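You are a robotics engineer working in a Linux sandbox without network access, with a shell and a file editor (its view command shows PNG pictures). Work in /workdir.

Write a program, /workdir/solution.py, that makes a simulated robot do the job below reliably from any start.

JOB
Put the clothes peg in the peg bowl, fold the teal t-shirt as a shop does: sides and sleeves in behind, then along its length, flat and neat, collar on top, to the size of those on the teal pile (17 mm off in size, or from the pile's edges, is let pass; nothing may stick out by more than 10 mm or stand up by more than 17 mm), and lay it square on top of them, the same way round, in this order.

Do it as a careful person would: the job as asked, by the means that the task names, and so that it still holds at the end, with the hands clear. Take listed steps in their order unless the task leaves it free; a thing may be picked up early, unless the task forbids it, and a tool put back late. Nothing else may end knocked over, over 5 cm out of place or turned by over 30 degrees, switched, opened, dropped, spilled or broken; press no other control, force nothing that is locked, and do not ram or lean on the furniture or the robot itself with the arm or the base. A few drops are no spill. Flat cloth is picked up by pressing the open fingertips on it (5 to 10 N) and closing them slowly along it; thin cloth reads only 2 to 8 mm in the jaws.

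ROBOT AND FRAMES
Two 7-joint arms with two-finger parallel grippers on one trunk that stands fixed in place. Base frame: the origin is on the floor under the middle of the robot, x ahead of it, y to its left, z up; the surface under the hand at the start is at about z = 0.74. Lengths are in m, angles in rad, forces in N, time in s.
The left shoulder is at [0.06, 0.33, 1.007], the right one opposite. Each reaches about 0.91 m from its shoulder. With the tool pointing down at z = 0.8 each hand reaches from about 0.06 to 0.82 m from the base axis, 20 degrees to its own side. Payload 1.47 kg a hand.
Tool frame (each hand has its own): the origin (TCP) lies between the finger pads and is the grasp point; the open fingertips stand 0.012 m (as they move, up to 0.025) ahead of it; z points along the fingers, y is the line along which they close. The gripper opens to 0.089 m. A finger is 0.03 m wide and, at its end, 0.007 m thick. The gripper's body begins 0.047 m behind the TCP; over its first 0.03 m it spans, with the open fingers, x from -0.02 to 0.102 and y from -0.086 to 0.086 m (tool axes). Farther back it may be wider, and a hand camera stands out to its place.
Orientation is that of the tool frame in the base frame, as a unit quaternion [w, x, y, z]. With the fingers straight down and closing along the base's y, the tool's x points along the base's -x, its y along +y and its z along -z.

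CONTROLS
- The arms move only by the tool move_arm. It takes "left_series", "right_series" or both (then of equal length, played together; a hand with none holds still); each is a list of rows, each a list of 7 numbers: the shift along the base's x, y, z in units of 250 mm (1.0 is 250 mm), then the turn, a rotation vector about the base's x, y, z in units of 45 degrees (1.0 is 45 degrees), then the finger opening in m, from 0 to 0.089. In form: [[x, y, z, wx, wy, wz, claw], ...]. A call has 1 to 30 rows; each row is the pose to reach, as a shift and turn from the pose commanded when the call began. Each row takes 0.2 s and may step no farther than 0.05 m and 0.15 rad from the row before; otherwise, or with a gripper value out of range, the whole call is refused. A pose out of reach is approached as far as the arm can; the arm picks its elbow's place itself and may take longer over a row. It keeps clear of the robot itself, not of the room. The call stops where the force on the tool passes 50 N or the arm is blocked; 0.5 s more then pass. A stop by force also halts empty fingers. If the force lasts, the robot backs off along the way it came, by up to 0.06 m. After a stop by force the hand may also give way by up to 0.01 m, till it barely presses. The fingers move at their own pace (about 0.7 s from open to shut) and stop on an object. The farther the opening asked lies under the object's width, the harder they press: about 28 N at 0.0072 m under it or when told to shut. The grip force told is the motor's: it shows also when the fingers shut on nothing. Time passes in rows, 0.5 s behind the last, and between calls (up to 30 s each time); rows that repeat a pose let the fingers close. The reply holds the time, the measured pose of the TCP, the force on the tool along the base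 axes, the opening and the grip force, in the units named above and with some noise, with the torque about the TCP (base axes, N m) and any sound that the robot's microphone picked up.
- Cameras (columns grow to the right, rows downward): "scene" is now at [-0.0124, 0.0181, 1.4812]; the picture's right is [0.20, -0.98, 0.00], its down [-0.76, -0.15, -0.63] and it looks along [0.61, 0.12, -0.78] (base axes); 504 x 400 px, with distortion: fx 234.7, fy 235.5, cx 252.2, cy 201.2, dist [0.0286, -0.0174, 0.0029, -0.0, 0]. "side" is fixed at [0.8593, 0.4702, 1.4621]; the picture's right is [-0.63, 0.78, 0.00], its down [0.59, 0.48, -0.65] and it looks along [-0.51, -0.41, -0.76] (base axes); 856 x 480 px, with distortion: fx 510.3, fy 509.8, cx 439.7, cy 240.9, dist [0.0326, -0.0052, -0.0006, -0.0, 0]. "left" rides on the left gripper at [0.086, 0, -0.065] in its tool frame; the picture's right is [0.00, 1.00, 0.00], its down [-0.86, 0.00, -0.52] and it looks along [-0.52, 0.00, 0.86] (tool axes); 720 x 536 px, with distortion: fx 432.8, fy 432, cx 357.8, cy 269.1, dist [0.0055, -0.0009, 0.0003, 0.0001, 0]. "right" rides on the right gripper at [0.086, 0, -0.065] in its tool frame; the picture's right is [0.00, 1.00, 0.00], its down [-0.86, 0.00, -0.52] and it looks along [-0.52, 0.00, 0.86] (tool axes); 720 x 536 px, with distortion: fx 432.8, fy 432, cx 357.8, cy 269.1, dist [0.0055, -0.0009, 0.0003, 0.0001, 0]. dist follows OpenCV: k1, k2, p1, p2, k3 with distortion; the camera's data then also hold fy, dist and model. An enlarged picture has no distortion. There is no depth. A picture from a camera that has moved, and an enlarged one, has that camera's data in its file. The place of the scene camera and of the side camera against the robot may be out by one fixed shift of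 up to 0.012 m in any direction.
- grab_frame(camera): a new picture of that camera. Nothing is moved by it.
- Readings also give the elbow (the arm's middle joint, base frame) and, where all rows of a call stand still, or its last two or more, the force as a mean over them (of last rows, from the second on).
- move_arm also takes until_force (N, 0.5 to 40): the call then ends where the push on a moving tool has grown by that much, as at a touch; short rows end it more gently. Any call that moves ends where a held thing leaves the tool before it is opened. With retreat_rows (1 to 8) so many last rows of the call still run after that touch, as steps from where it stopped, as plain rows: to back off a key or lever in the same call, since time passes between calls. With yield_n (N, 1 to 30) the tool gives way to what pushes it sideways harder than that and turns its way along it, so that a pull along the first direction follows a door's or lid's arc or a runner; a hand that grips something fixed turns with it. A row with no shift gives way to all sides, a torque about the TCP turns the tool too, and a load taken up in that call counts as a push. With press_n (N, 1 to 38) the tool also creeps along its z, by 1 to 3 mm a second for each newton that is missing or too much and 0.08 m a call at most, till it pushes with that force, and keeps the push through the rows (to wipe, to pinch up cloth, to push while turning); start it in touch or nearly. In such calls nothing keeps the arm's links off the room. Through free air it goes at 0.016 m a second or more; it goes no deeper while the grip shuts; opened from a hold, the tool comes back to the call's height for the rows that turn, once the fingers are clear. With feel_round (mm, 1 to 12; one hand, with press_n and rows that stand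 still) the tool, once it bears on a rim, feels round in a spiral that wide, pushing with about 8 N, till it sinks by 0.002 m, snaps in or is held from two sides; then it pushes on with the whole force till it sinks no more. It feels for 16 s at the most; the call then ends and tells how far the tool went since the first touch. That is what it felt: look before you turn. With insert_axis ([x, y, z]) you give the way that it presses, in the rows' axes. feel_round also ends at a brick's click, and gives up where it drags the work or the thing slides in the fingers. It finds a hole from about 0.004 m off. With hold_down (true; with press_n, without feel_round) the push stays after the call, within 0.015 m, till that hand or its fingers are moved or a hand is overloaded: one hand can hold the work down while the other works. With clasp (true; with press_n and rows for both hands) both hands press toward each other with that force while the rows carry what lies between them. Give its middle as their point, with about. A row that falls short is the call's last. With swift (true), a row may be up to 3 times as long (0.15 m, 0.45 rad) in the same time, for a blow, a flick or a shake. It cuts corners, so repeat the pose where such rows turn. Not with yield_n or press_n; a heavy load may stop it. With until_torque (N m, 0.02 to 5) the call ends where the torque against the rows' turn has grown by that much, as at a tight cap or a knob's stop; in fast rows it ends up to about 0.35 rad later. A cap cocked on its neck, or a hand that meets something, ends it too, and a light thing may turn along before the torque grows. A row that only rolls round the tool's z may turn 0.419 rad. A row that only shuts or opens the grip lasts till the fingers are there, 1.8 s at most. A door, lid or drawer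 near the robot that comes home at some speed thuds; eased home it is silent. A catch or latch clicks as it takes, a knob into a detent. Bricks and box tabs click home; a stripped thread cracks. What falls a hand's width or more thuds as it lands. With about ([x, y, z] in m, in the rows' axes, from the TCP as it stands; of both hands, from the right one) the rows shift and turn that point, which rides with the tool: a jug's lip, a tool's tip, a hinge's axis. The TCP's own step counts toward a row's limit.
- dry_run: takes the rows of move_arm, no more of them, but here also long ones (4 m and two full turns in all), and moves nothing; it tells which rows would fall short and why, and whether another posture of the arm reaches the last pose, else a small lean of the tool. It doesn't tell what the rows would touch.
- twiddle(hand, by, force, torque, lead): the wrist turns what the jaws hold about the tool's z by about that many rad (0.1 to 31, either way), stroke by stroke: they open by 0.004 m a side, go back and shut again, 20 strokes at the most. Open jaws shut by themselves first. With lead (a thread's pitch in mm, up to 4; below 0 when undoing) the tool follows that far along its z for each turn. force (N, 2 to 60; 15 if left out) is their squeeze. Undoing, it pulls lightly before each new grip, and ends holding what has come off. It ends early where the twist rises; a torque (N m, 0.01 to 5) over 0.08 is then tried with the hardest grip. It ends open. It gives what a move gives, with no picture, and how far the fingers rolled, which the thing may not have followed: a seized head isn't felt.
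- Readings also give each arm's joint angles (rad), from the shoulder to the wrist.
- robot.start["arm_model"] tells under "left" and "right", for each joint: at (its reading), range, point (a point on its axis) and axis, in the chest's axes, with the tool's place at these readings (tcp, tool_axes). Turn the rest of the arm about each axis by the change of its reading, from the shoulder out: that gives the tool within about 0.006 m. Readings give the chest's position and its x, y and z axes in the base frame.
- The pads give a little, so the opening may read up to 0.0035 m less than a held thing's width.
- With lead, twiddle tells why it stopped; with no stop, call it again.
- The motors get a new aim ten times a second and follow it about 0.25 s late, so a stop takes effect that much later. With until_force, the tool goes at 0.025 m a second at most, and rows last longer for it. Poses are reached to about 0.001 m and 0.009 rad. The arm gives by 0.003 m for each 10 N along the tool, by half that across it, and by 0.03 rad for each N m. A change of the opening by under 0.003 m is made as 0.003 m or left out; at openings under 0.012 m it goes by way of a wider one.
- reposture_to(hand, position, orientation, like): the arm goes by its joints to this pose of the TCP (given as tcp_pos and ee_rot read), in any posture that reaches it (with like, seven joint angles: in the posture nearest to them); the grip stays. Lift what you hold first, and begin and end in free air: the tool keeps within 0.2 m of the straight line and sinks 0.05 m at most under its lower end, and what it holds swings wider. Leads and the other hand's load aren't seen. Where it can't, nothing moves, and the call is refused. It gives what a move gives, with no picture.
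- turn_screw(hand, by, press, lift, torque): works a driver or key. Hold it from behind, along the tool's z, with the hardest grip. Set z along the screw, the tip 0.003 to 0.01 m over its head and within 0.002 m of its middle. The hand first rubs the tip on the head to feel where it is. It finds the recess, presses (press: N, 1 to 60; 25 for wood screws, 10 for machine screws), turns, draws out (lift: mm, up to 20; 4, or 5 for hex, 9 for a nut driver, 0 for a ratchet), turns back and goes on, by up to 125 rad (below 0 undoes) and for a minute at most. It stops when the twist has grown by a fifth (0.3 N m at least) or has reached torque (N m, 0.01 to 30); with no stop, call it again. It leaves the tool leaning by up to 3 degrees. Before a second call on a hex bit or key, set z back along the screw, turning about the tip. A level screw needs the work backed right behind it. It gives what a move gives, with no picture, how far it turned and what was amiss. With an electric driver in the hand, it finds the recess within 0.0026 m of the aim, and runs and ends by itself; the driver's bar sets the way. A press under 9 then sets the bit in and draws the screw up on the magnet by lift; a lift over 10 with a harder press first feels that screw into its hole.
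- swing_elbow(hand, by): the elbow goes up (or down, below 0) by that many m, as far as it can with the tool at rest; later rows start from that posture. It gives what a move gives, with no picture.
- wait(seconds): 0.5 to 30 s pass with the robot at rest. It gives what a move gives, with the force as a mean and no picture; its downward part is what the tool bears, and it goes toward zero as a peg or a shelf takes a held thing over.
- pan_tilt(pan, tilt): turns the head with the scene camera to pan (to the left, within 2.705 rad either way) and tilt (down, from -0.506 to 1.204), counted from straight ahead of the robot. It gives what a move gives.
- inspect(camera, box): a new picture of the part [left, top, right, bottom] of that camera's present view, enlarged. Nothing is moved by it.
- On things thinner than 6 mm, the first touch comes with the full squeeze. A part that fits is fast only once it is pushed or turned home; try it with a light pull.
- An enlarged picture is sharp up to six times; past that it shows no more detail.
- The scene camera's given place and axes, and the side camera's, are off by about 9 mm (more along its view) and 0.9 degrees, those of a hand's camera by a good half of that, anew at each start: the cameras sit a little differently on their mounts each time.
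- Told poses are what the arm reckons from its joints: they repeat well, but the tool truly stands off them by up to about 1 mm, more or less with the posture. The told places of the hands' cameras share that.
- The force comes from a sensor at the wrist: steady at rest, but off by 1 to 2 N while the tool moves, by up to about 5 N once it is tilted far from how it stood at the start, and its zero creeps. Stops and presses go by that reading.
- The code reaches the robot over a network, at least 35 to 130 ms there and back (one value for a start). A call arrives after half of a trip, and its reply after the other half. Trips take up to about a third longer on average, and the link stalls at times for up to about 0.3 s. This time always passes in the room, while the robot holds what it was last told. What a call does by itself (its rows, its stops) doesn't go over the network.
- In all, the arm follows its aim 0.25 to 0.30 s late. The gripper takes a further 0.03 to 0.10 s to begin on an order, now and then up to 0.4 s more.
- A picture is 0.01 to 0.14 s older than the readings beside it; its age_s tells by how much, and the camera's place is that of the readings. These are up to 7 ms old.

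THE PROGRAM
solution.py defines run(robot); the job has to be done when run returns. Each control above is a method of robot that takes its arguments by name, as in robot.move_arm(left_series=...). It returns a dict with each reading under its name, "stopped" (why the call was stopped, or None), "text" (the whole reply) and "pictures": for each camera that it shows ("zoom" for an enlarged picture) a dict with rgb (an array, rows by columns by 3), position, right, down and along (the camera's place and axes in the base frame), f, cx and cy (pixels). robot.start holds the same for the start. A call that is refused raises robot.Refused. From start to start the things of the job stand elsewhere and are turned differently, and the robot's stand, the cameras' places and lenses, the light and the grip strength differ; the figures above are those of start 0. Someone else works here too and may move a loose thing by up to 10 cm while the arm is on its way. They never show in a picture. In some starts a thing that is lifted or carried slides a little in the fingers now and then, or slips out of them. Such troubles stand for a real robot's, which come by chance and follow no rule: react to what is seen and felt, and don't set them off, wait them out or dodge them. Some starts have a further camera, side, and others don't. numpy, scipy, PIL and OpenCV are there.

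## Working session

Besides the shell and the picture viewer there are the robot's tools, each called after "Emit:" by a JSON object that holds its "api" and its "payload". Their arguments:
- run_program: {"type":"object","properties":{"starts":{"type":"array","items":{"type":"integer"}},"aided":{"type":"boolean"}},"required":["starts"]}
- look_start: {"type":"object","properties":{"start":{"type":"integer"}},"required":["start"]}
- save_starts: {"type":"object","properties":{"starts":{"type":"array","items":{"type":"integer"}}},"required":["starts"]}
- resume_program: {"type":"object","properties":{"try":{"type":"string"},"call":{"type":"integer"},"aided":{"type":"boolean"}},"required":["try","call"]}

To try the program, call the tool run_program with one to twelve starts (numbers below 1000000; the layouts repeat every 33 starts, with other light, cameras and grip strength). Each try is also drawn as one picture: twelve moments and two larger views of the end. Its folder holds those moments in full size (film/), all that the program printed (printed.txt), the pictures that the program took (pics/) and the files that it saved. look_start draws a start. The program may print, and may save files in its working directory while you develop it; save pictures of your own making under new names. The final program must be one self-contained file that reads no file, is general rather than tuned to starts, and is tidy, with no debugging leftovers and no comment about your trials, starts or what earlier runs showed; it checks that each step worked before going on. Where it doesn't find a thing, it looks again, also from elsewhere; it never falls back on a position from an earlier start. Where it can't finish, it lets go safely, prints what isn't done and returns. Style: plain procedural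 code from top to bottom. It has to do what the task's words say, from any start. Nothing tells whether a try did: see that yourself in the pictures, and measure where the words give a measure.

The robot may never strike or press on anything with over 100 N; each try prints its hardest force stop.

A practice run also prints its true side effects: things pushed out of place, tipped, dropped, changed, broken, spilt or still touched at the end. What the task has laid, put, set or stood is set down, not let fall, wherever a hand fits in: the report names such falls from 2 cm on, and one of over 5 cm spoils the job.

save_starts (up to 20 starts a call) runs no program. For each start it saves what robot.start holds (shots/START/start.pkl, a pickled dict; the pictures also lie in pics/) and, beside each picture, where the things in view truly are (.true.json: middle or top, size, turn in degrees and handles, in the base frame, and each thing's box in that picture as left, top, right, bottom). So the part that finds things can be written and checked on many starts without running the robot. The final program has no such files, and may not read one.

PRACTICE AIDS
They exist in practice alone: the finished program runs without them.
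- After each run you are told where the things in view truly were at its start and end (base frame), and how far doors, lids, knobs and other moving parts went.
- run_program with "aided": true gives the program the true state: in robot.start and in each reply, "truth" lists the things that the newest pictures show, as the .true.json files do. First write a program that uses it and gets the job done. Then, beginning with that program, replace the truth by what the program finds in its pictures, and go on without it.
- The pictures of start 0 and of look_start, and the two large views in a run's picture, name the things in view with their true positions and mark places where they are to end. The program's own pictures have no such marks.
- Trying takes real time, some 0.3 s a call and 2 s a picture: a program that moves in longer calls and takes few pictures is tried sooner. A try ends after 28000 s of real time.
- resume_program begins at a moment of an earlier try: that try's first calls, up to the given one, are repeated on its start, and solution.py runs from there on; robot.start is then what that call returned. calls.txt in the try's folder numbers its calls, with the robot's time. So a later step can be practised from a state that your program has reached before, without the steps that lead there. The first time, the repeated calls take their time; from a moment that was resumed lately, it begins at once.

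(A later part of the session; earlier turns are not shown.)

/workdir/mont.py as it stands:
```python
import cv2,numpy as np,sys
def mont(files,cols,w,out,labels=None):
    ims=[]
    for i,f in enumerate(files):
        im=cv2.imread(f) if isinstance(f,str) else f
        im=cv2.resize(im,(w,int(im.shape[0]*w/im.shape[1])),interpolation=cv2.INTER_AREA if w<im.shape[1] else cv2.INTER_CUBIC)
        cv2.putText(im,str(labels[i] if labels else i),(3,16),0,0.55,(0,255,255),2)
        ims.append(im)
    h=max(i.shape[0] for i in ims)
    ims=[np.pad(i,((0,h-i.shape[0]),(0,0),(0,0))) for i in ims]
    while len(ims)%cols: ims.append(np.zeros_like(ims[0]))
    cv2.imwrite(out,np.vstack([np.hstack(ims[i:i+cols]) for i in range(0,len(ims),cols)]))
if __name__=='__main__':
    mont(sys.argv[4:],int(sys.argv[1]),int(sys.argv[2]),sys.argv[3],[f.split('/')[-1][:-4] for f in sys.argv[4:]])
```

```bash
cd /workdir; cat dev/dbg.py dev/y4.py; cat hm.py; cat fin.py
```

```text
# ---- DEV
import os, re, builtins, time, pickle
RUN = int(re.findall(r'runs/(\d+)_', os.getcwd())[0]) if 'runs/' in os.getcwd() else 0
START = int(re.findall(r'start(\d+)', os.getcwd())[0]) if 'start' in os.getcwd() else 0
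T0 = time.time(); TR = {}
def log(*a):
    if 'runs' not in os.getcwd(): return builtins.print(*a)
    with open('log.txt', 'a') as f: builtins.print(*[np.round(x, 3).tolist() if isinstance(x, np.ndarray) else (round(x, 4) if isinstance(x, float) else x) for x in a], file=f)
def say(tag='', hs=HANDS):
    r = ME.now
    ex = [l[:110] for l in r['text'].split('\n') if not l.startswith(('time', 'left_', 'right_', 'chest', 'head', 'taken')) and 'joints allow' not in l]
    log(f"[{time.time()-T0:.0f}s sim {r['time']:.1f}] {tag}", ' | '.join(f"{h[0]} {np.round(tip_of(h),3).tolist()} F{np.round(force_on(h),1).tolist()} w{jaws(h)}" for h in hs), ex or '')
def picture(camera):
    r = ME.robot.grab_frame(camera=camera)
    for t in r.get('truth') or []: TR[t['name'] + ('' if t['name'] != 'folded teal t-shirt' or t['centre'][2] > 0.76 else ' low')] = t
    return remounted(camera, r['pictures'][camera], ME.mount.get(camera, np.zeros(6)))
def tshirt(tag=''):
    t = TR.get('teal t-shirt')
    if t: log('   T', tag, t['own_corners'], t['neck'], t['lies_open'], t['top_z'])
    return t
_command = command
def command(name, **a):
    try: r = _command(name, **a)
    except ME.robot.Refused as e:
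        log('REFUSED', name, str(e)[:300]); raise
    if name in ('move_arm', 'reposture_to') and ('out of reach' in r['text'] or (r['stopped'] and 'until_force' not in a)): say('!! ' + name+' '+str(r['stopped'])[:60])
    return r
def save(): pickle.dump(dict(table=ME.table,pile=ME.pile,bowl=ME.bowl,mount=ME.mount,wood=ME.wood),open('lay.pkl','wb'))
def mark(tag):
    log(f'MARK {tag} t={ME.now["time"]:.1f} real={time.time()-T0:.0f}', *(f"{h[0]}{np.round(tip_of(h),3).tolist()} w{jaws(h)}" for h in HANDS)); tshirt()
def keep(tag,chart=None):
    pass
_see=see_shirt
NSEE=[0]
def see_shirt(hand,near,*a,**k):
    global LASTV
    c=_see(hand,near,*a,**k); NSEE[0]+=1
    if c is not None:
        m=(c.points.max(0)+c.points.min(0))/2; r=max(0.2,np.ptp(c.points,axis=0).max()/2+0.04); px=420; res=2*r/px; s=-np.arange(-r,r,res)[:px]
        X,Y=np.meshgrid(m[0]+s,m[1]+s,indexing='ij'); uv=project(LASTV,np.stack([X,Y,np.full_like(X,0.744)],-1)).astype(np.float32)
        im=cv2.remap(LASTV.rgb[...,::-1].copy(),uv,None,cv2.INTER_CUBIC); im=(255*(im/255.)**(1/1.3)).astype(np.uint8)
        f=lambda p:(int(round((m[1]+r-p[1])/res)),int(round((m[0]+r-p[0])/res)))
        for p in c.outline[::6]: im[min(max(f(p)[1],0),px-1),min(max(f(p)[0],0),px-1)]=(0,255,255)
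        for x in np.arange(np.ceil((m[0]-r)/.1)*.1,m[0]+r,.1):
            cv2.putText(im,f'{x:.1f}',(0,f((x,0))[1]+4),0,0.4,(0,0,160),1)
            for y in np.arange(np.ceil((m[1]-r)/.1)*.1,m[1]+r,.1): cv2.circle(im,f((x,y)),1,(0,0,255),-1)
        for y in np.arange(np.ceil((m[1]-r)/.1)*.1,m[1]+r,.1): cv2.putText(im,f'{y:.1f}',(f((0,y))[0]-10,px-4),0,0.4,(0,0,160),1)
        t=TR.get('teal t-shirt')
        if t:
            for k,p in enumerate(t['own_corners']+[t['neck']]): cv2.putText(im,'ABbaN'[k],f(p),0,0.45,(255,255,255),1); cv2.circle(im,f(p),1,(255,255,255),-1)
        SEE[:]=[im,f,f'see{NSEE[0]:02d}.jpg']; cv2.imwrite(SEE[2],im)
    return c
SEE=[]
_look=look
def look(*a,**k):
    global LASTV
    LASTV=_look(*a,**k); return LASTV
_pinch=pinch
def pinch(hand,edge,inward,*a,**k):
    ok=_pinch(hand,edge,inward,*a,**k); log('  pinch',hand[0],np.round(edge,3),round(inward),'->',np.round(tip_of(hand),3),'F',force_on(hand)[2],'w',jaws(hand))
    if SEE: im,f,n=SEE; cv2.arrowedLine(im,f(edge-0.02*toward(inward)),f(edge),(0,200,0) if ok else (0,0,255),1,tipLength=0.4); cv2.imwrite(n,im)
    return ok
def hung(place): pass
def note(*a): log(f'  [{ME.now["time"]:.0f}]',*a)
def traced(name):
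    f=globals()[name]
    def g(*a,**k):
        try: r=f(*a,**k)
        except Slipped: log('SLIPPED in',name,*(f"{h[0]}{np.round(tip_of(h),3).tolist()} w{jaws(h)}" for h in HANDS)); raise
        log(f'{name} t={ME.now["time"]:.1f} real={time.time()-T0:.0f}', r if isinstance(r,(float,np.ndarray,bool,np.bool_)) else '')
        return r
    globals()[name]=g
for _n in 'pull_taut trail lay_by_ends lay_by_hem spread_shirt fold_side fold_length turn_round lay_on_pile'.split(): traced(_n)
def zoom(cam,c,r,h=0.0,name=None):
    v=picture(cam)
    uv=project(v,np.array([[c[0]+a,c[1]+b,TABLE_Z+h] for a in(-r,r) for b in(-r,r)])); H,W=v.rgb.shape[:2]
    z=ME.robot.inspect(camera=cam,box=[int(max(0,uv[:,0].min())),int(max(0,uv[:,1].min())),int(min(W,uv[:,0].max())),int(min(H,uv[:,1].max()))])
    im=z['pictures']['zoom']['rgb'][...,::-1]; NSEE[0]+=1; cv2.imwrite(f'see{NSEE[0]:02d}.jpg',cv2.resize(im,None,fx=500/im.shape[1],fy=500/im.shape[1],interpolation=cv2.INTER_AREA))

def guarded(f):
    import traceback
    def run(robot):
        try: f(robot)
        except Exception: log('CRASH',' | '.join(l.strip() for l in traceback.format_exc().split(chr(10)) if 'File' in l or l[:1] not in ' T')[-500:].replace('File "/',''))
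    return run
def inpile(tag):
    t=TR.get('teal t-shirt'); P=TR.get('folded teal t-shirt'); f=lambda p:np.round(to_frame(ME.pile.frame,np.array(p))*1000).astype(int).tolist()
    log('END',tag,'corners',f(t['corners']),'own',f(t['own_corners']),'neck',f(t['neck']),'top',t['top_z'],'pile',P and (f(P['centre']),P['yaw']))
def scan(tag,area,lift=0.0):
    c=area.frame; h=nearer_hand(c[:2]); clear_way(h); vs=[]
    for off,ht in (((0,0.07),0.32),((0,-0.07),0.32),((-0.07,0),0.32),((0,0),0.38)):
        v=look(h,to_world(c,off),None,ht+lift); vs.append(SimpleNamespace(**{k:getattr(v,k) for k in 'camera rgb lens dist place axes'.split()}))
    t=TR['teal t-shirt']; log('SCAN',tag,'top',round(1000*(t['top_z']-TABLE_Z-lift)),'own',np.round(to_frame(c,np.array(t['own_corners']))*1000).astype(int).tolist())
    pickle.dump(dict(pile=area,views=vs,lift=lift,truth=t),open(f'end{tag}.pkl','wb')); return h
def finish(tag='a'):
    h=scan(tag,ME.pile,0.042); inpile(tag); park(h)
def restore(robot, run):
    begin(robot)
    for k, v in pickle.load(open(f'/workdir/runs/{run:03d}_start{START}/lay.pkl','rb')).items(): setattr(ME, k, v)
    ME.claw = {h: (0 if jaws(h) < 0.012 else jaws(h)) for h in HANDS}; save()
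V=START//33
ROUNDS=9; HEM_FIRST=V%3!=1; ARC=(0.46,0.5,0.42)[V%3]; HEM_SHIFT=-0.008; SHIFT=0.012 if HEM_FIRST else 0.004; TOP=0.213; BITE=0.03; HEM_BITE=0.016
@guarded
def run(robot):
    begin(robot); survey(); stow_peg(); save(); mark('peg')
    shirt,frame=spread_shirt(); tshirt()
    packet=fold_shirt(shirt,frame); t=TR['teal t-shirt']; log('neck from fold',to_frame(packet.frame,np.array(t['neck']))+[packet.size[0]/2,0],t['top_z'])
    scan('p',packet)
    packet=turn_round(packet); t=TR['teal t-shirt']; log('neck from fold',to_frame(packet.frame,np.array(t['neck']))+[packet.size[0]/2,0],t['top_z'])
    lay_on_pile(packet); finish('a')
    pat(ME.pile,[(u,v) for v in (-0.055,0.055,0) for u in (0.045,0.01,-0.025,-0.07)],PILE_HEIGHT,10); finish('b')
"""hm.py run px cols [tags] [starts]: stereo height maps in the pile's frame"""
from off import *
def heights(views,frame,cell=0.001,r=0.14,hs=np.arange(-0.016,0.112,0.002),win=7):
    g=np.arange(r,-r,-cell); U,V=np.meshgrid(g,g,indexing='ij'); xy=to_world(frame,np.stack([U,V],-1))
    G=[]
    for v in views:
        a=np.log(v.rgb.astype(np.float32).mean(2)+8); a=cv2.GaussianBlur(a,(0,0),0.9)-cv2.GaussianBlur(a,(0,0),6)
        a=a/(np.sqrt(cv2.GaussianBlur(a*a,(0,0),6))+0.004); G.append(a)
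    C=[]
    for h in hs:
        W=np.array([cv2.remap(a,project(v,at(xy,h)).astype(np.float32),None,cv2.INTER_LINEAR) for v,a in zip(views,G)])
        C.append(cv2.GaussianBlur((W.sum(0)**2-(W**2).sum(0))/(len(W)*(len(W)-1)),(0,0),win*0.001/cell*0.6))
    C=np.array(C); return hs[C.argmax(0)],C.max(0)
if __name__=='__main__':
  ims=[]; px=int(sys.argv[2]); tags=sys.argv[4] if len(sys.argv)>4 else 'a'
  for d in sorted(glob.glob(f'runs/{sys.argv[1]}_start*'),key=lambda d:int(d.split('start')[1])):
    s=d.split('start')[1]
    if len(sys.argv)>5 and s not in sys.argv[5].split(','): continue
    for tag in tags:
        if not os.path.exists(d+f'/end{tag}.pkl'): continue
        E=pickle.load(open(d+f'/end{tag}.pkl','rb')); H,C=heights(E['views'],E['pile'].frame); t=np.ones(H.shape,bool); t[10:-10,25:-25]=0; t[-60:]=0; t&=(C>0.15)&(H<0.015); z0=np.median(H[t]); H=cv2.medianBlur(np.float32(H-E.get('lift',0.042)-z0),5)
        core=H[140-95:140+100,140-78:140+78]; print(s+tag,'pct 10/50/90/99',np.round(np.percentile(core,[10,50,90,99])*1000),'z0',round(z0*1000),'true',round(1000*(E['truth']['top_z']-0.74-E['lift'])) if 'truth' in E else '')
        im=cv2.resize(cv2.applyColorMap(np.uint8(np.clip(H/0.05,0,1)*255),cv2.COLORMAP_TURBO),(px,px))
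        k=px/280; cv2.rectangle(im,(int(48*k),int(28*k)),(int(232*k),int(252*k)),(255,255,255),1); cv2.putText(im,s+tag,(3,18),0,0.6,(255,255,255),2); ims.append(im)
  bar=cv2.resize(cv2.applyColorMap(np.uint8(np.linspace(255,0,px))[:,None],cv2.COLORMAP_TURBO),(px,px))
  for k in range(0,51,10): cv2.putText(bar,str(k),(5,int(np.clip(px-k/50*px+5,14,px-2))),0,0.6,(255,255,255),2)
  ims.append(bar); c=int(sys.argv[3]); ims+=[ims[0]*0]*(-len(ims)%c)
  cv2.imwrite('v/a.png',np.vstack([np.hstack(ims[i:i+c]) for i in range(0,len(ims),c)]))
"""fin.py run px cols [tags] [starts]: top view at the end in the pile's frame"""
from off import *
ims=[]; px=int(sys.argv[2]); tags=sys.argv[4] if len(sys.argv)>4 else 'a'
for d in sorted(glob.glob(f'runs/{sys.argv[1]}_start*'),key=lambda d:int(d.split('start')[1])):
  s=d.split('start')[1]
  if len(sys.argv)>5 and s not in sys.argv[5].split(','): continue
  for tag in tags:
    if not os.path.exists(d+f'/end{tag}.pkl'): continue
    E=pickle.load(open(d+f'/end{tag}.pkl','rb')); P=E['pile']; v=E['views'][-1]
    g=np.linspace(0.16,-0.16,px); U,V=np.meshgrid(g,g,indexing='ij')
    uv=project(v,np.dstack([to_world(P.frame,np.stack([U,V],-1)),np.full(U.shape,0.753+E.get('lift',0.042))])).astype(np.float32)
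    im=cv2.remap(v.rgb[...,::-1].copy(),uv,None,cv2.INTER_CUBIC); im=np.uint8(255*(im/255.)**(1/1.3))
    f=lambda u,w:(int(round((0.16-w)/0.32*px)),int(round((0.16-u)/0.32*px)))
    for m,c in((0,(0,255,255)),(0.015,(0,0,255))):
        a,b=0.112+m,0.092+m
        for su in(1,-1):
            for sv in(1,-1): cv2.polylines(im,[np.array([f(su*(a-0.02),sv*b),f(su*a,sv*b),f(su*a,sv*(b-0.02))])],False,c,1)
    cv2.putText(im,s+tag,(3,18),0,0.6,(0,255,255),2); ims.append(im)
c=int(sys.argv[3]); ims+=[ims[0]*0]*(-len(ims)%c)
cv2.imwrite('v/a.png',np.vstack([np.hstack(ims[i:i+c]) for i in range(0,len(ims),c)]))
```

```bash
cd /workdir; for s in 14 24 26 28 46 62 37 63 76 83 84 93; do echo "== $s"; grep -E "cuff|side -?1|half|from fold|SCAN|END|!!|box" runs/055_start$s/log.txt | cut -c1-190; done
```

```text
== 14
  [228] cuff 1 [0.271, 0.222]
  [228] cuff -1 [0.365, -0.166]
  [275] side -1 [0.311, -0.149] [0.0, 0.0] [0.162, 0.161] [0.08, 0.078, 0.074, 0.068, 0.059, 0.061]
  [306] side 1 [0.275, 0.222] [0.002, 0.025] [0.077, 0.083] [0.083, 0.092, 0.102, 0.112, 0.118, 0.128]
  [307] box [0.515, 0.307, -12.577] [0.461, 0.185] 0.866
  [322] box [0.551, 0.241, -12.124] [0.45, 0.185] 0.8557
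SCAN s top 47 own [[-267, -3], [-314, 42], [-15, -23], [4, -86]]
  [366] box [0.697, 0.209, -9.161] [0.23, 0.181] 0.8167
neck from fold [0.184, 0.049] 0.794
SCAN p top 54 own [[79, 0], [104, 35], [-42, -19], [-16, -75]]
  [399] box [0.378, 0.258, 147.75] [0.232, 0.182] 0.8298
neck from fold [0.191, 0.047] 0.795
SCAN a top 48 own [[67, 54], [56, -53], [-14, 13], [10, 83]]
END a corners [[-112, -78], [79, -93], [73, 82], [-96, 88]] own [[67, 54], [56, -53], [-14, 13], [10, 83]] neck [92, -48] top 0.83 pile ([1, -1], -118.0)
SCAN b top 39 own [[70, 54], [59, -51], [-14, 12], [6, 81]]
END b corners [[-114, -76], [81, -97], [76, 84], [-97, 89]] own [[70, 54], [59, -51], [-14, 12], [6, 81]] neck [102, -48] top 0.821 pile ([1, -1], -118.0)
== 24
  [288] cuff 1 [0.344, 0.179]
  [307] cuff -1 [0.332, -0.247]
  [341] side -1 [0.314, -0.235] [0.0, 0.0] [0.152, 0.15] [0.077, 0.077, 0.071, 0.072, 0.081, 0.079]
  [373] side 1 [0.309, 0.168] [0.006, 0.007] [0.077, 0.077] [0.089, 0.1, 0.094, 0.09, 0.092, 0.104]
  [374] box [0.551, 0.276, -1.563] [0.413, 0.188] 0.8211
  [390] box [0.551, 0.121, -9.129] [0.413, 0.206] 0.7699
SCAN s top 43 own [[-285, -33], [-226, 45], [46, 9], [-8, 44]]
  [431] box [0.652, 0.103, -3.364] [0.212, 0.188] 0.8736
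neck from fold [0.208, -0.018] 0.798
SCAN p top 58 own [[62, -41], [31, 41], [51, 3], [6, 48]]
  [458] box [0.496, 0.116, 117.234] [0.223, 0.199] 0.8598
  [472] box [0.485, 0.112, 142.996] [0.223, 0.196] 0.879
neck from fold [0.212, -0.025] 0.796
SCAN a top 40 own [[51, 81], [16, -104], [31, -9], [30, -37]]
END a corners [[-110, 86], [-94, -98], [96, -88], [97, 87]] own [[51, 81], [16, -104], [31, -9], [30, -37]] neck [109, 20] top 0.822 pile ([1, -1], -86.0)
SCAN b top 35 own [[53, 78], [16, -101], [32, -10], [29, -38]]
END b corners [[-111, 87], [-97, -100], [96, -90], [91, 90]] own [[53, 78], [16, -101], [32, -10], [29, -38]] neck [111, 19] top 0.817 pile ([2, -1], -86.0)
== 26
  [217] cuff 1 [0.344, 0.226]
  [217] cuff -1 [0.341, -0.213]
  [257] side -1 [0.283, -0.211] [0.0, 0.0] [0.16, 0.156] [0.079, 0.082, 0.081, 0.08, 0.079, 0.07]
  [287] side 1 [0.313, 0.213] [0.002, 0.011] [0.082, 0.084] [0.085, 0.093, 0.095, 0.093, 0.09, 0.095]
  [288] box [0.51, 0.251, -9.634] [0.414, 0.178] 0.9108
  [302] box [0.528, 0.179, -17.991] [0.412, 0.192] 0.8688
SCAN s top 39 own [[-297, -13], [-286, 28], [21, -24], [-20, 2]]
  [344] box [0.63, 0.147, -14.449] [0.206, 0.191] 0.8848
neck from fold [0.2, -0.015] 0.788
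SCAN p top 48 own [[99, -36], [83, 21], [19, -29], [-17, 10]]
  [371] box [0.443, 0.168, 142.392] [0.214, 0.192] 0.8878
neck from fold [0.203, -0.019] 0.79
SCAN a top 42 own [[82, 59], [57, -57], [31, 12], [17, -9]]
END a corners [[-99, -93], [81, -99], [94, 85], [-101, 87]] own [[82, 59], [57, -57], [31, 12], [17, -9]] neck [103, 7] top 0.824 pile ([3, 0], -114.0)
SCAN b top 35 own [[86, 59], [59, -60], [31, 11], [16, -6]]
END b corners [[-104, -92], [85, -100], [96, 84], [-108, 89]] own [[86, 59], [59, -60], [31, 11], [16, -6]] neck [110, 6] top 0.817 pile ([3, 0], -114.0)
== 28
  [289] cuff 1 [0.366, 0.195]
  [310] cuff -1 [0.359, -0.176]
  [351] side -1 [0.314, -0.116] [0.0, 0.0] [0.171, 0.17] [0.071, 0.082, 0.08, 0.076, 0.085, 0.096]
  [385] side 1 [0.274, 0.277] [0.005, 0.002] [0.082, 0.086] [0.073, 0.075, 0.079, 0.084, 0.087, 0.085]
  [386] box [0.511, 0.177, -24.987] [0.445, 0.184] 0.7986
  [401] box [0.577, 0.151, -25.408] [0.442, 0.188] 0.7854
SCAN s top 40 own [[-207, 8], [-325, 66], [-1, -73], [95, -59]]
  [452] box [0.7, 0.094, -26.823] [0.213, 0.186] 0.8581
neck from fold [0.182, 0.078] 0.79
SCAN p top 50 own [[-13, 11], [82, 32], [-17, -71], [73, -59]]
  [484] box [0.485, 0.131, 150.639] [0.216, 0.192] 0.8575
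neck from fold [0.185, 0.08] 0.789
SCAN a top 42 own [[14, 16], [85, -53], [-16, 77], [59, 95]]
END a corners [[-116, -80], [116, -69], [88, 108], [-109, 85]] own [[14, 16], [85, -53], [-16, 77], [59, 95]] neck [87, -73] top 0.824 pile ([0, -1], -111.0)
SCAN b top 35 own [[17, 17], [86, -56], [-12, 78], [56, 95]]
END b corners [[-118, -82], [118, -71], [87, 104], [-108, 89]] own [[17, 17], [86, -56], [-12, 78], [56, 95]] neck [88, -74] top 0.817 pile ([0, -1], -111.0)
== 46
  [211] cuff 1 [0.351, 0.199]
  [230] cuff -1 [0.328, -0.242]
  [247] half -1 [0.13, 0.131, 0.076, 0.077, 0.076, 0.075]
  [268] side -1 [0.288, -0.217] [0.0, 0.0] [0.153, 0.152] [0.068, 0.072, 0.076, 0.077, 0.075, 0.075]
  [285] half 1 [0.153, 0.13, 0.115, 0.099, 0.104, 0.108]
  [299] side 1 [0.287, 0.175] [0.011, 0.013] [0.074, 0.073] [0.098, 0.104, 0.105, 0.102, 0.105, 0.109]
  [300] box [0.553, 0.187, -9.079] [0.429, 0.184] 0.8941
  [315] box [0.549, 0.077, -25.434] [0.413, 0.203] 0.8204
SCAN s top 44 own [[-291, -7], [-282, 40], [20, 51], [-34, 5]]
  [356] box [0.642, 0.034, -21.497] [0.211, 0.191] 0.8596
neck from fold [0.211, -0.011] 0.798
SCAN p top 58 own [[84, -17], [73, 28], [31, 49], [-26, 9]]
  [385] box [0.448, 0.068, -198.935] [0.217, 0.195] 0.8649
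neck from fold [0.216, -0.007] 0.793
SCAN a top 42 own [[66, 23], [27, -88], [42, -58], [25, -9]]
END a corners [[-106, 85], [-98, -91], [98, -85], [92, 104]] own [[66, 23], [27, -88], [42, -58], [25, -9]] neck [116, 9] top 0.824 pile ([2, -1], -79.0)
SCAN b top 37 own [[74, 28], [28, -90], [44, -59], [24, -10]]
END b corners [[-108, 87], [-101, -88], [100, -85], [91, 105]] own [[74, 28], [28, -90], [44, -59], [24, -10]] neck [118, 12] top 0.819 pile ([2, -1], -79.0)
== 62
  [218] cuff 1 [0.344, 0.188]
  [236] cuff -1 [0.332, -0.247]
  [255] half -1 [0.13, 0.119, 0.077, 0.079, 0.078, 0.077]
  [277] side -1 [0.288, -0.221] [0.0, 0.0] [0.154, 0.153] [0.085, 0.084, 0.085, 0.083, 0.078, 0.075]
  [294] half 1 [0.146, 0.15, 0.126, 0.092, 0.092, 0.107]
  [311] side 1 [0.284, 0.187] [0.001, 0.01] [0.086, 0.091] [0.075, 0.083, 0.089, 0.09, 0.097, 0.109]
  [312] box [0.52, 0.227, -0.811] [0.427, 0.184] 0.8976
  [326] box [0.523, 0.096, -15.932] [0.427, 0.196] 0.8288
SCAN s top 37 own [[-304, -19], [-286, 32], [47, -12], [-46, 8]]
  [368] box [0.628, 0.063, -9.64] [0.212, 0.185] 0.8874
neck from fold [0.207, -0.017] 0.794
SCAN p top 54 own [[90, -25], [95, 30], [39, -13], [-49, 17]]
  [398] box [0.473, 0.048, 142.606] [0.217, 0.19] 0.8722
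  [411] box [0.448, 0.042, 167.854] [0.214, 0.19] 0.8823
neck from fold [0.208, -0.019] 0.783
SCAN a top 40 own [[67, 77], [57, -53], [52, -5], [-16, -16]]
END a corners [[-100, 84], [-105, -91], [95, -92], [102, 83]] own [[67, 77], [57, -53], [52, -5], [-16, -16]] neck [115, 3] top 0.822 pile ([1, -1], -56.0)
SCAN b top 32 own [[68, 78], [60, -54], [57, 0], [-15, -16]]
END b corners [[-102, 87], [-107, -91], [97, -93], [107, 79]] own [[68, 78], [60, -54], [57, 0], [-15, -16]] neck [120, 1] top 0.814 pile ([1, -1], -56.0)
== 37
  [241] cuff 1 [0.305, 0.224]
  [241] cuff -1 [0.347, -0.21]
  [282] half -1 [0.143, 0.13, 0.082, 0.08, 0.076, 0.085]
  [301] side -1 [0.287, -0.202] [0.0, 0.0] [0.152, 0.15] [0.078, 0.08, 0.081, 0.08, 0.076, 0.085]
  [321] half 1 [0.142, 0.13, 0.116, 0.106, 0.103, 0.102]
  [336] side 1 [0.288, 0.211] [0.004, 0.014] [0.081, 0.084] [0.081, 0.09, 0.095, 0.098, 0.102, 0.105]
  [338] box [0.574, 0.343, -21.406] [0.421, 0.187] 0.8758
  [354] box [0.585, 0.249, -34.237] [0.417, 0.186] 0.8823
SCAN s top 30 own [[-300, -5], [-286, 31], [-9, -18], [19, 36]]
  [393] box [0.675, 0.187, -34.956] [0.2, 0.186] 0.8989
neck from fold [0.202, -0.003] 0.79
SCAN p top 50 own [[82, -11], [74, 25], [-7, -18], [18, 38]]
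  [423] box [0.48, 0.194, -189.83] [0.208, 0.19] 0.8731
  [436] box [0.479, 0.212, -206.871] [0.207, 0.189] 0.8908
neck from fold [0.207, -0.002] 0.788
SCAN a top 42 own [[83, 34], [51, -38], [17, 9], [42, -35]]
END a corners [[-99, 86], [-104, -90], [69, -98], [86, 92]] own [[83, 34], [51, -38], [17, 9], [42, -35]] neck [108, -3] top 0.824 pile ([0, -5], -83.0)
SCAN b top 33 own [[82, 37], [47, -43], [20, 11], [42, -36]]
END b corners [[-103, 88], [-108, -89], [79, -94], [85, 90]] own [[82, 37], [47, -43], [20, 11], [42, -36]] neck [112, -4] top 0.815 pile ([0, -5], -83.0)
== 63
  [272] cuff 1 [0.346, 0.216]
  [272] cuff -1 [0.339, -0.236]
  [292] half -1 [0.13, 0.129, 0.087, 0.078, 0.081, 0.082]
  [310] side -1 [0.287, -0.209] [0.0, 0.0] [0.154, 0.153] [0.076, 0.077, 0.081, 0.083, 0.082, 0.083]
  [328] half 1 [0.129, 0.119, 0.102, 0.082, 0.098, 0.097]
  [343] side 1 [0.286, 0.192] [0.004, 0.005] [0.079, 0.083] [0.083, 0.087, 0.088, 0.083, 0.102, 0.099]
  [344] box [0.623, 0.289, -33.098] [0.433, 0.185] 0.8774
  [360] box [0.617, 0.214, -41.064] [0.424, 0.189] 0.8632
SCAN s top 48 own [[-308, -13], [-308, 31], [-50, 24], [-14, 18]]
  [400] box [0.703, 0.137, -36.678] [0.213, 0.191] 0.8415
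neck from fold [0.204, -0.013] 0.793
SCAN p top 53 own [[95, -19], [90, 23], [3, 28], [-20, 25]]
  [430] box [0.515, 0.09, -202.812] [0.215, 0.196] 0.8312
neck from fold [0.204, -0.013] 0.782
SCAN a top 47 own [[78, 27], [53, -41], [-3, -30], [2, -30]]
END a corners [[-108, -80], [72, -85], [88, 95], [-99, 86]] own [[78, 27], [53, -41], [-3, -30], [2, -30]] neck [104, 11] top 0.829 pile ([3, -2], -101.0)
SCAN b top 37 own [[81, 27], [58, -43], [-4, -30], [3, -31]]
END b corners [[-111, -78], [91, -74], [89, 94], [-101, 88]] own [[81, 27], [58, -43], [-4, -30], [3, -31]] neck [110, 11] top 0.819 pile ([3, -2], -101.0)
== 76
  [282] cuff 1 [0.345, 0.201]
  [303] cuff -1 [0.324, -0.235]
  [340] side -1 [0.314, -0.228] [0.0, 0.0] [0.15, 0.147] [0.075, 0.077, 0.076, 0.072, 0.075, 0.077]
  [372] side 1 [0.313, 0.183] [0.006, 0.013] [0.076, 0.077] [0.086, 0.089, 0.088, 0.089, 0.098, 0.108]
  [373] box [0.635, 0.307, -25.129] [0.407, 0.182] 0.8718
  [387] box [0.625, 0.201, -28.97] [0.405, 0.188] 0.8512
SCAN s top 41 own [[-298, -17], [-274, 18], [20, -4], [-11, 14]]
  [430] box [0.714, 0.148, -26.596] [0.21, 0.189] 0.8455
neck from fold [0.203, -0.026] 0.808
SCAN p top 68 own [[41, -15], [58, 21], [32, -1], [1, 18]]
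  [458] box [0.528, 0.133, 141.902] [0.212, 0.194] 0.852
neck from fold [0.204, -0.023] 0.795
SCAN a top 43 own [[66, 73], [57, -62], [60, -20], [59, 2]]
END a corners [[-109, 63], [-105, -85], [81, -107], [87, 99]] own [[66, 73], [57, -62], [60, -20], [59, 2]] neck [110, 8] top 0.825 pile ([1, -1], -72.0)
SCAN b top 34 own [[64, 72], [56, -64], [58, -18], [59, -1]]
END b corners [[-111, 70], [-111, -85], [82, -105], [87, 100]] own [[64, 72], [56, -64], [58, -18], [59, -1]] neck [115, 8] top 0.816 pile ([1, -1], -72.0)
== 83
  [233] cuff 1 [0.348, 0.199]
  [257] cuff -1 [0.322, -0.249]
  [298] side -1 [0.314, -0.244] [0.0, 0.0] [0.157, 0.154] [0.081, 0.077, 0.07, 0.073, 0.08, 0.077]
  [331] side 1 [0.308, 0.22] [0.005, 0.008] [0.076, 0.076] [0.09, 0.097, 0.099, 0.098, 0.094, 0.097]
  [332] box [0.557, 0.384, -23.881] [0.44, 0.187] 0.8657
  [348] box [0.546, 0.284, -32.207] [0.438, 0.187] 0.8799
SCAN s top 34 own [[-305, -12], [-295, 30], [27, -40], [3, 58]]
  [392] box [0.647, 0.22, -28.379] [0.227, 0.183] 0.8554
neck from fold [0.207, -0.011] 0.787
SCAN p top 47 own [[86, -15], [105, 17], [9, -40], [-7, 61]]
  [422] box [0.421, 0.193, 151.243] [0.231, 0.184] 0.8612
neck from fold [0.21, -0.014] 0.779
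SCAN a top 46 own [[84, 31], [67, -40], [34, 32], [20, -58]]
END a corners [[-99, -86], [81, -88], [117, 57], [-102, 82]] own [[84, 31], [67, -40], [34, 32], [20, -58]] neck [104, 4] top 0.828 pile ([2, -1], -103.0)
SCAN b top 35 own [[85, 32], [69, -49], [33, 29], [19, -60]]
END b corners [[-99, -89], [77, -97], [119, 56], [-105, 82]] own [[85, 32], [69, -49], [33, 29], [19, -60]] neck [110, 2] top 0.817 pile ([2, -1], -103.0)
== 84
  [209] cuff 1 [0.287, 0.181]
  [227] cuff -1 [0.324, -0.243]
  [261] side -1 [0.312, -0.239] [0.0, 0.0] [0.158, 0.156] [0.086, 0.085, 0.075, 0.079, 0.08, 0.08]
  [294] side 1 [0.303, 0.193] [-0.004, 0.007] [0.078, 0.08] [0.078, 0.082, 0.085, 0.084, 0.088, 0.095]
  [296] box [0.54, 0.388, 3.286] [0.428, 0.182] 0.8696
  [329] box [0.613, -0.133, 9.465] [0.441, 0.209] 0.5095
SCAN s top 54 own [[-318, 34], [-288, 71], [-137, -39], [-147, 12]]
  [366] box [0.716, -0.132, 12.002] [0.357, 0.178] 0.5109
neck from fold [0.01, 0.016] 0.818
SCAN p top 78 own [[184, 20], [127, 78], [-52, -14], [-91, 8]]
  [398] box [0.626, -0.184, -168.64] [0.425, 0.201] 0.6497
  [414] box [0.626, -0.183, -166.437] [0.435, 0.219] 0.6356
  [428] box [0.553, -0.193, -177.787] [0.336, 0.23] 0.5908
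neck from fold [0.278, -0.078] 0.795
== 93
  [265] cuff 1 [0.328, 0.183]
  [287] cuff -1 [0.356, -0.225]
  [324] side -1 [0.313, -0.203] [0.0, 0.0] [0.154, 0.152] [0.079, 0.079, 0.082, 0.092, 0.092, 0.087]
  [358] side 1 [0.307, 0.196] [0.003, -0.004] [0.08, 0.084] [0.085, 0.094, 0.095, 0.095, 0.091, 0.08]
  [359] box [0.572, 0.125, 5.48] [0.426, 0.19] 0.8842
  [372] box [0.598, 0.058, -6.759] [0.426, 0.19] 0.9031
SCAN s top 30 own [[-299, -5], [-293, 31], [-11, -33], [13, 32]]
  [413] box [0.716, 0.05, -5.164] [0.204, 0.194] 0.8724
neck from fold [0.202, 0.003] 0.784
SCAN p top 44 own [[91, -11], [95, 15], [-17, -40], [3, 26]]
  [441] box [0.541, 0.111, 130.495] [0.211, 0.196] 0.879
  [455] box [0.529, 0.1, 148.697] [0.209, 0.197] 0.8834
neck from fold [0.21, -0.002] 0.781
SCAN a top 38 own [[70, 38], [66, -69], [3, 30], [32, -14]]
END a corners [[-102, -87], [98, -83], [101, 91], [-110, 86]] own [[70, 38], [66, -69], [3, 30], [32, -14]] neck [113, 4] top 0.82 pile ([0, 0], -105.0)
SCAN b top 34 own [[70, 37], [70, -68], [3, 31], [29, -13]]
END b corners [[-109, -89], [102, -86], [105, 88], [-107, 89]] own [[70, 37], [70, -68], [3, 31], [29, -13]] neck [119, 1] top 0.816 pile ([0, 0], -105.0)
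```

```bash
cd /workdir; python3 fin.py 055 400 4 a
```

```text
(no output)
```

View /workdir/v/a.png

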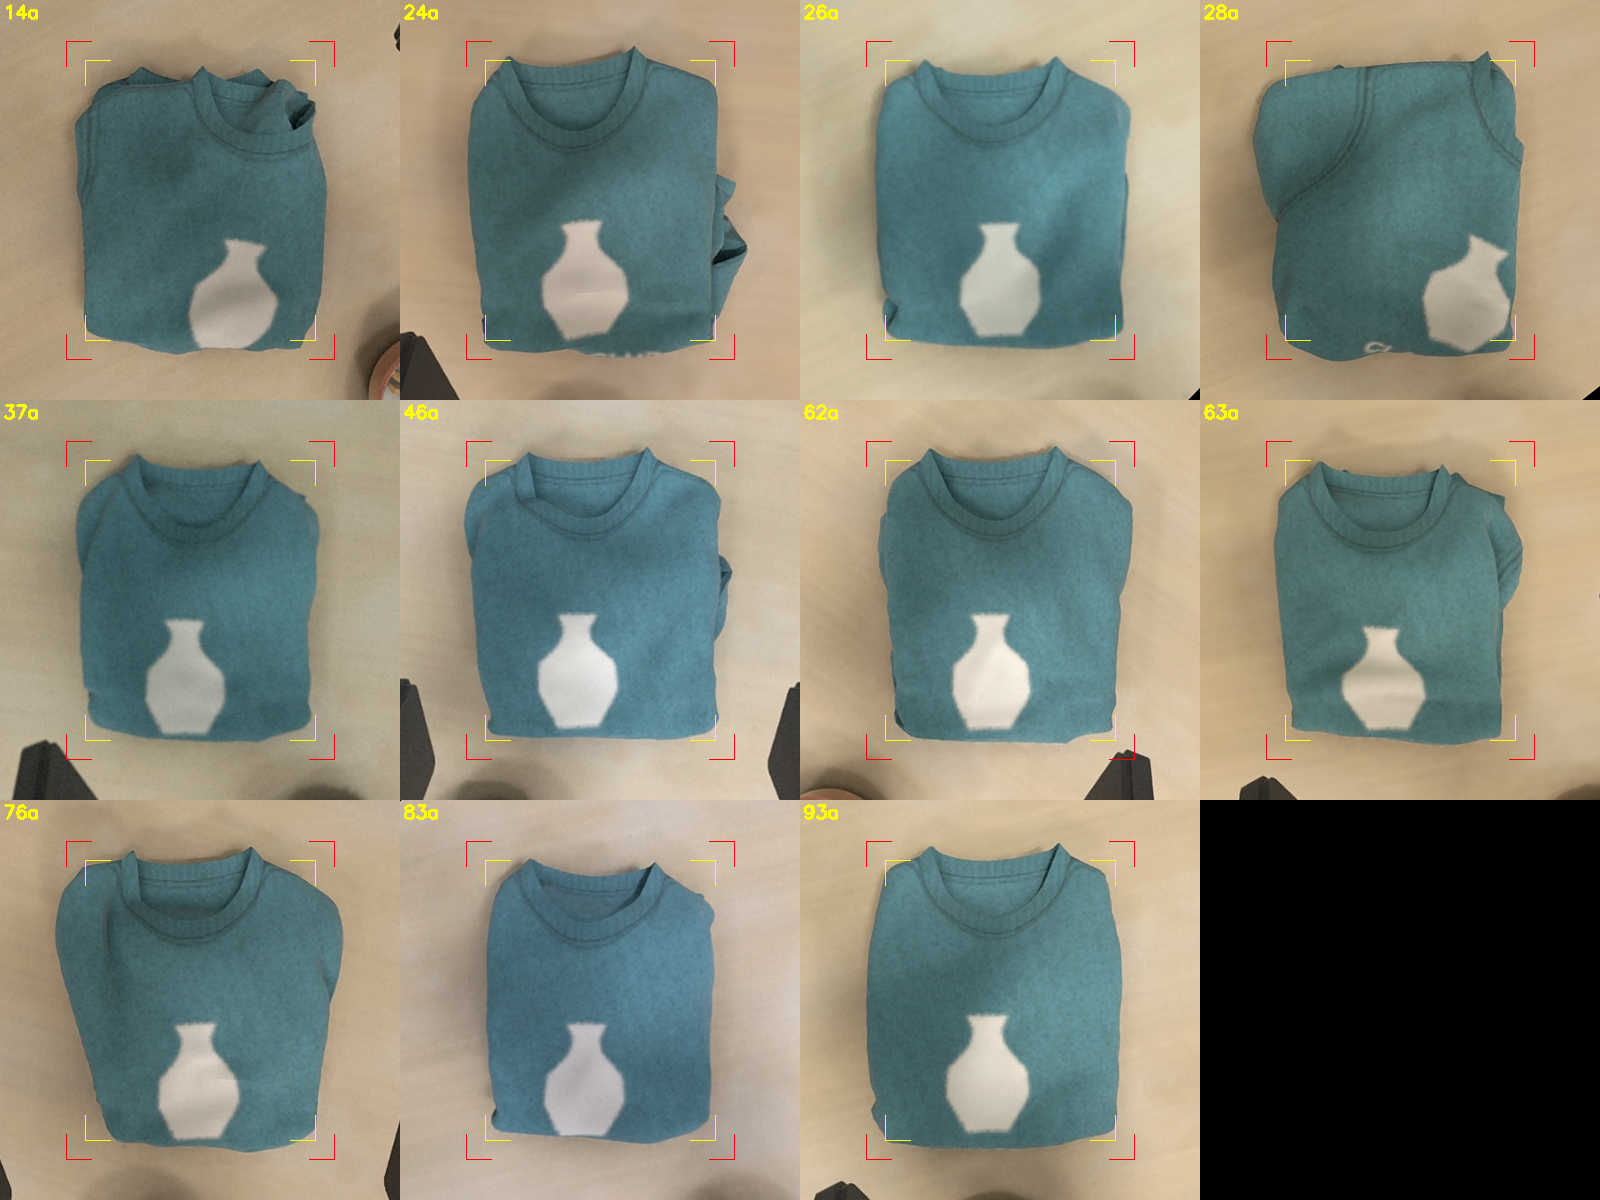

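```bash
cd /workdir; python3 hm.py 055 200 8 ab; grep -E " pat " runs/055_start93/log.txt | cut -c1-100; cat sees.py
```

```text
14a pct 10/50/90/99 [26. 44. 54. 58.] z0 -4 true 48
14b pct 10/50/90/99 [12. 26. 36. 40.] z0 4 true 39
24a pct 10/50/90/99 [14. 30. 38. 42.] z0 2 true 40
24b pct 10/50/90/99 [12. 22. 30. 34.] z0 2 true 35
26a pct 10/50/90/99 [14. 30. 40. 44.] z0 2 true 42
26b pct 10/50/90/99 [12. 22. 28. 42.] z0 4 true 35
28a pct 10/50/90/99 [18. 34. 44. 50.] z0 2 true 42
28b pct 10/50/90/99 [18. 28. 40. 44.] z0 0 true 35
37a pct 10/50/90/99 [12. 26. 36. 42.] z0 -4 true 42
37b pct 10/50/90/99 [ 6. 18. 26. 30.] z0 -4 true 33
46a pct 10/50/90/99 [ 4. 16. 26. 32.] z0 4 true 42
46b pct 10/50/90/99 [ 6. 16. 26. 32.] z0 -2 true 37
62a pct 10/50/90/99 [12. 22. 30. 38.] z0 -2 true 40
62b pct 10/50/90/99 [14. 22. 28. 34.] z0 -8 true 32
63a pct 10/50/90/99 [14. 28. 40. 44.] z0 -2 true 47
63b pct 10/50/90/99 [ 6. 16. 28. 30.] z0 0 true 37
76a pct 10/50/90/99 [28. 40. 50. 54.] z0 -6 true 43
76b pct 10/50/90/99 [22. 30. 38. 50.] z0 -4 true 34
83a pct 10/50/90/99 [22. 30. 40. 44.] z0 -2 true 46
83b pct 10/50/90/99 [14. 22. 28. 34.] z0 -2 true 35
93a pct 10/50/90/99 [20. 32. 40. 54.] z0 -2 true 38
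93b pct 10/50/90/99 [16. 26. 32. 38.] z0 -2 true 34
  [512] pat [0.045, -0.055] 0.0094 6.1
  [516] pat [0.01, -0.055] 0.01 7.2
  [520] pat [-0.025, -0.055] 0.0088 7.1
  [524] pat [-0.07, -0.055] 0.0097 8.2
  [529] pat [0.045, 0.055] 0.0098 6.6
  [533] pat [0.01, 0.055] 0.01 7.5
  [538] pat [-0.025, 0.055] 0.01 7.4
  [542] pat [-0.07, 0.055] 0.0104 8.1
  [547] pat [0.045, -0.0] 0.0084 5.7
  [551] pat [0.01, 0.0] 0.0098 6.8
  [554] pat [-0.025, 0.0] 0.0098 7.4
  [558] pat [-0.07, 0.0] 0.0067 3.1
"""sees.py run px cols [pattern] [starts] : montage of the see*.jpg of a batch"""
import sys,glob,re
from mont import mont
run,px,cols=sys.argv[1],int(sys.argv[2]),int(sys.argv[3]); sel=sys.argv[4] if len(sys.argv)>4 else ':'
fs=[]
for r in run.split(','):
  for d in sorted(glob.glob(f'runs/{r}_start*'),key=lambda d:int(d.split('start')[1])):
    if len(sys.argv)>5 and d.split('start')[1] not in sys.argv[5].split(','): continue
    a=sorted(glob.glob(d+'/see*.jpg'))
    fs+=eval(f'a[{sel}]') if ':' in sel else [a[int(i)] for i in sel.split(',') if -len(a)<=int(i)<len(a)]
mont(fs,cols,px,'v/a.png',[f.split('start')[1].replace('/see',':')[:-4] for f in fs])
```

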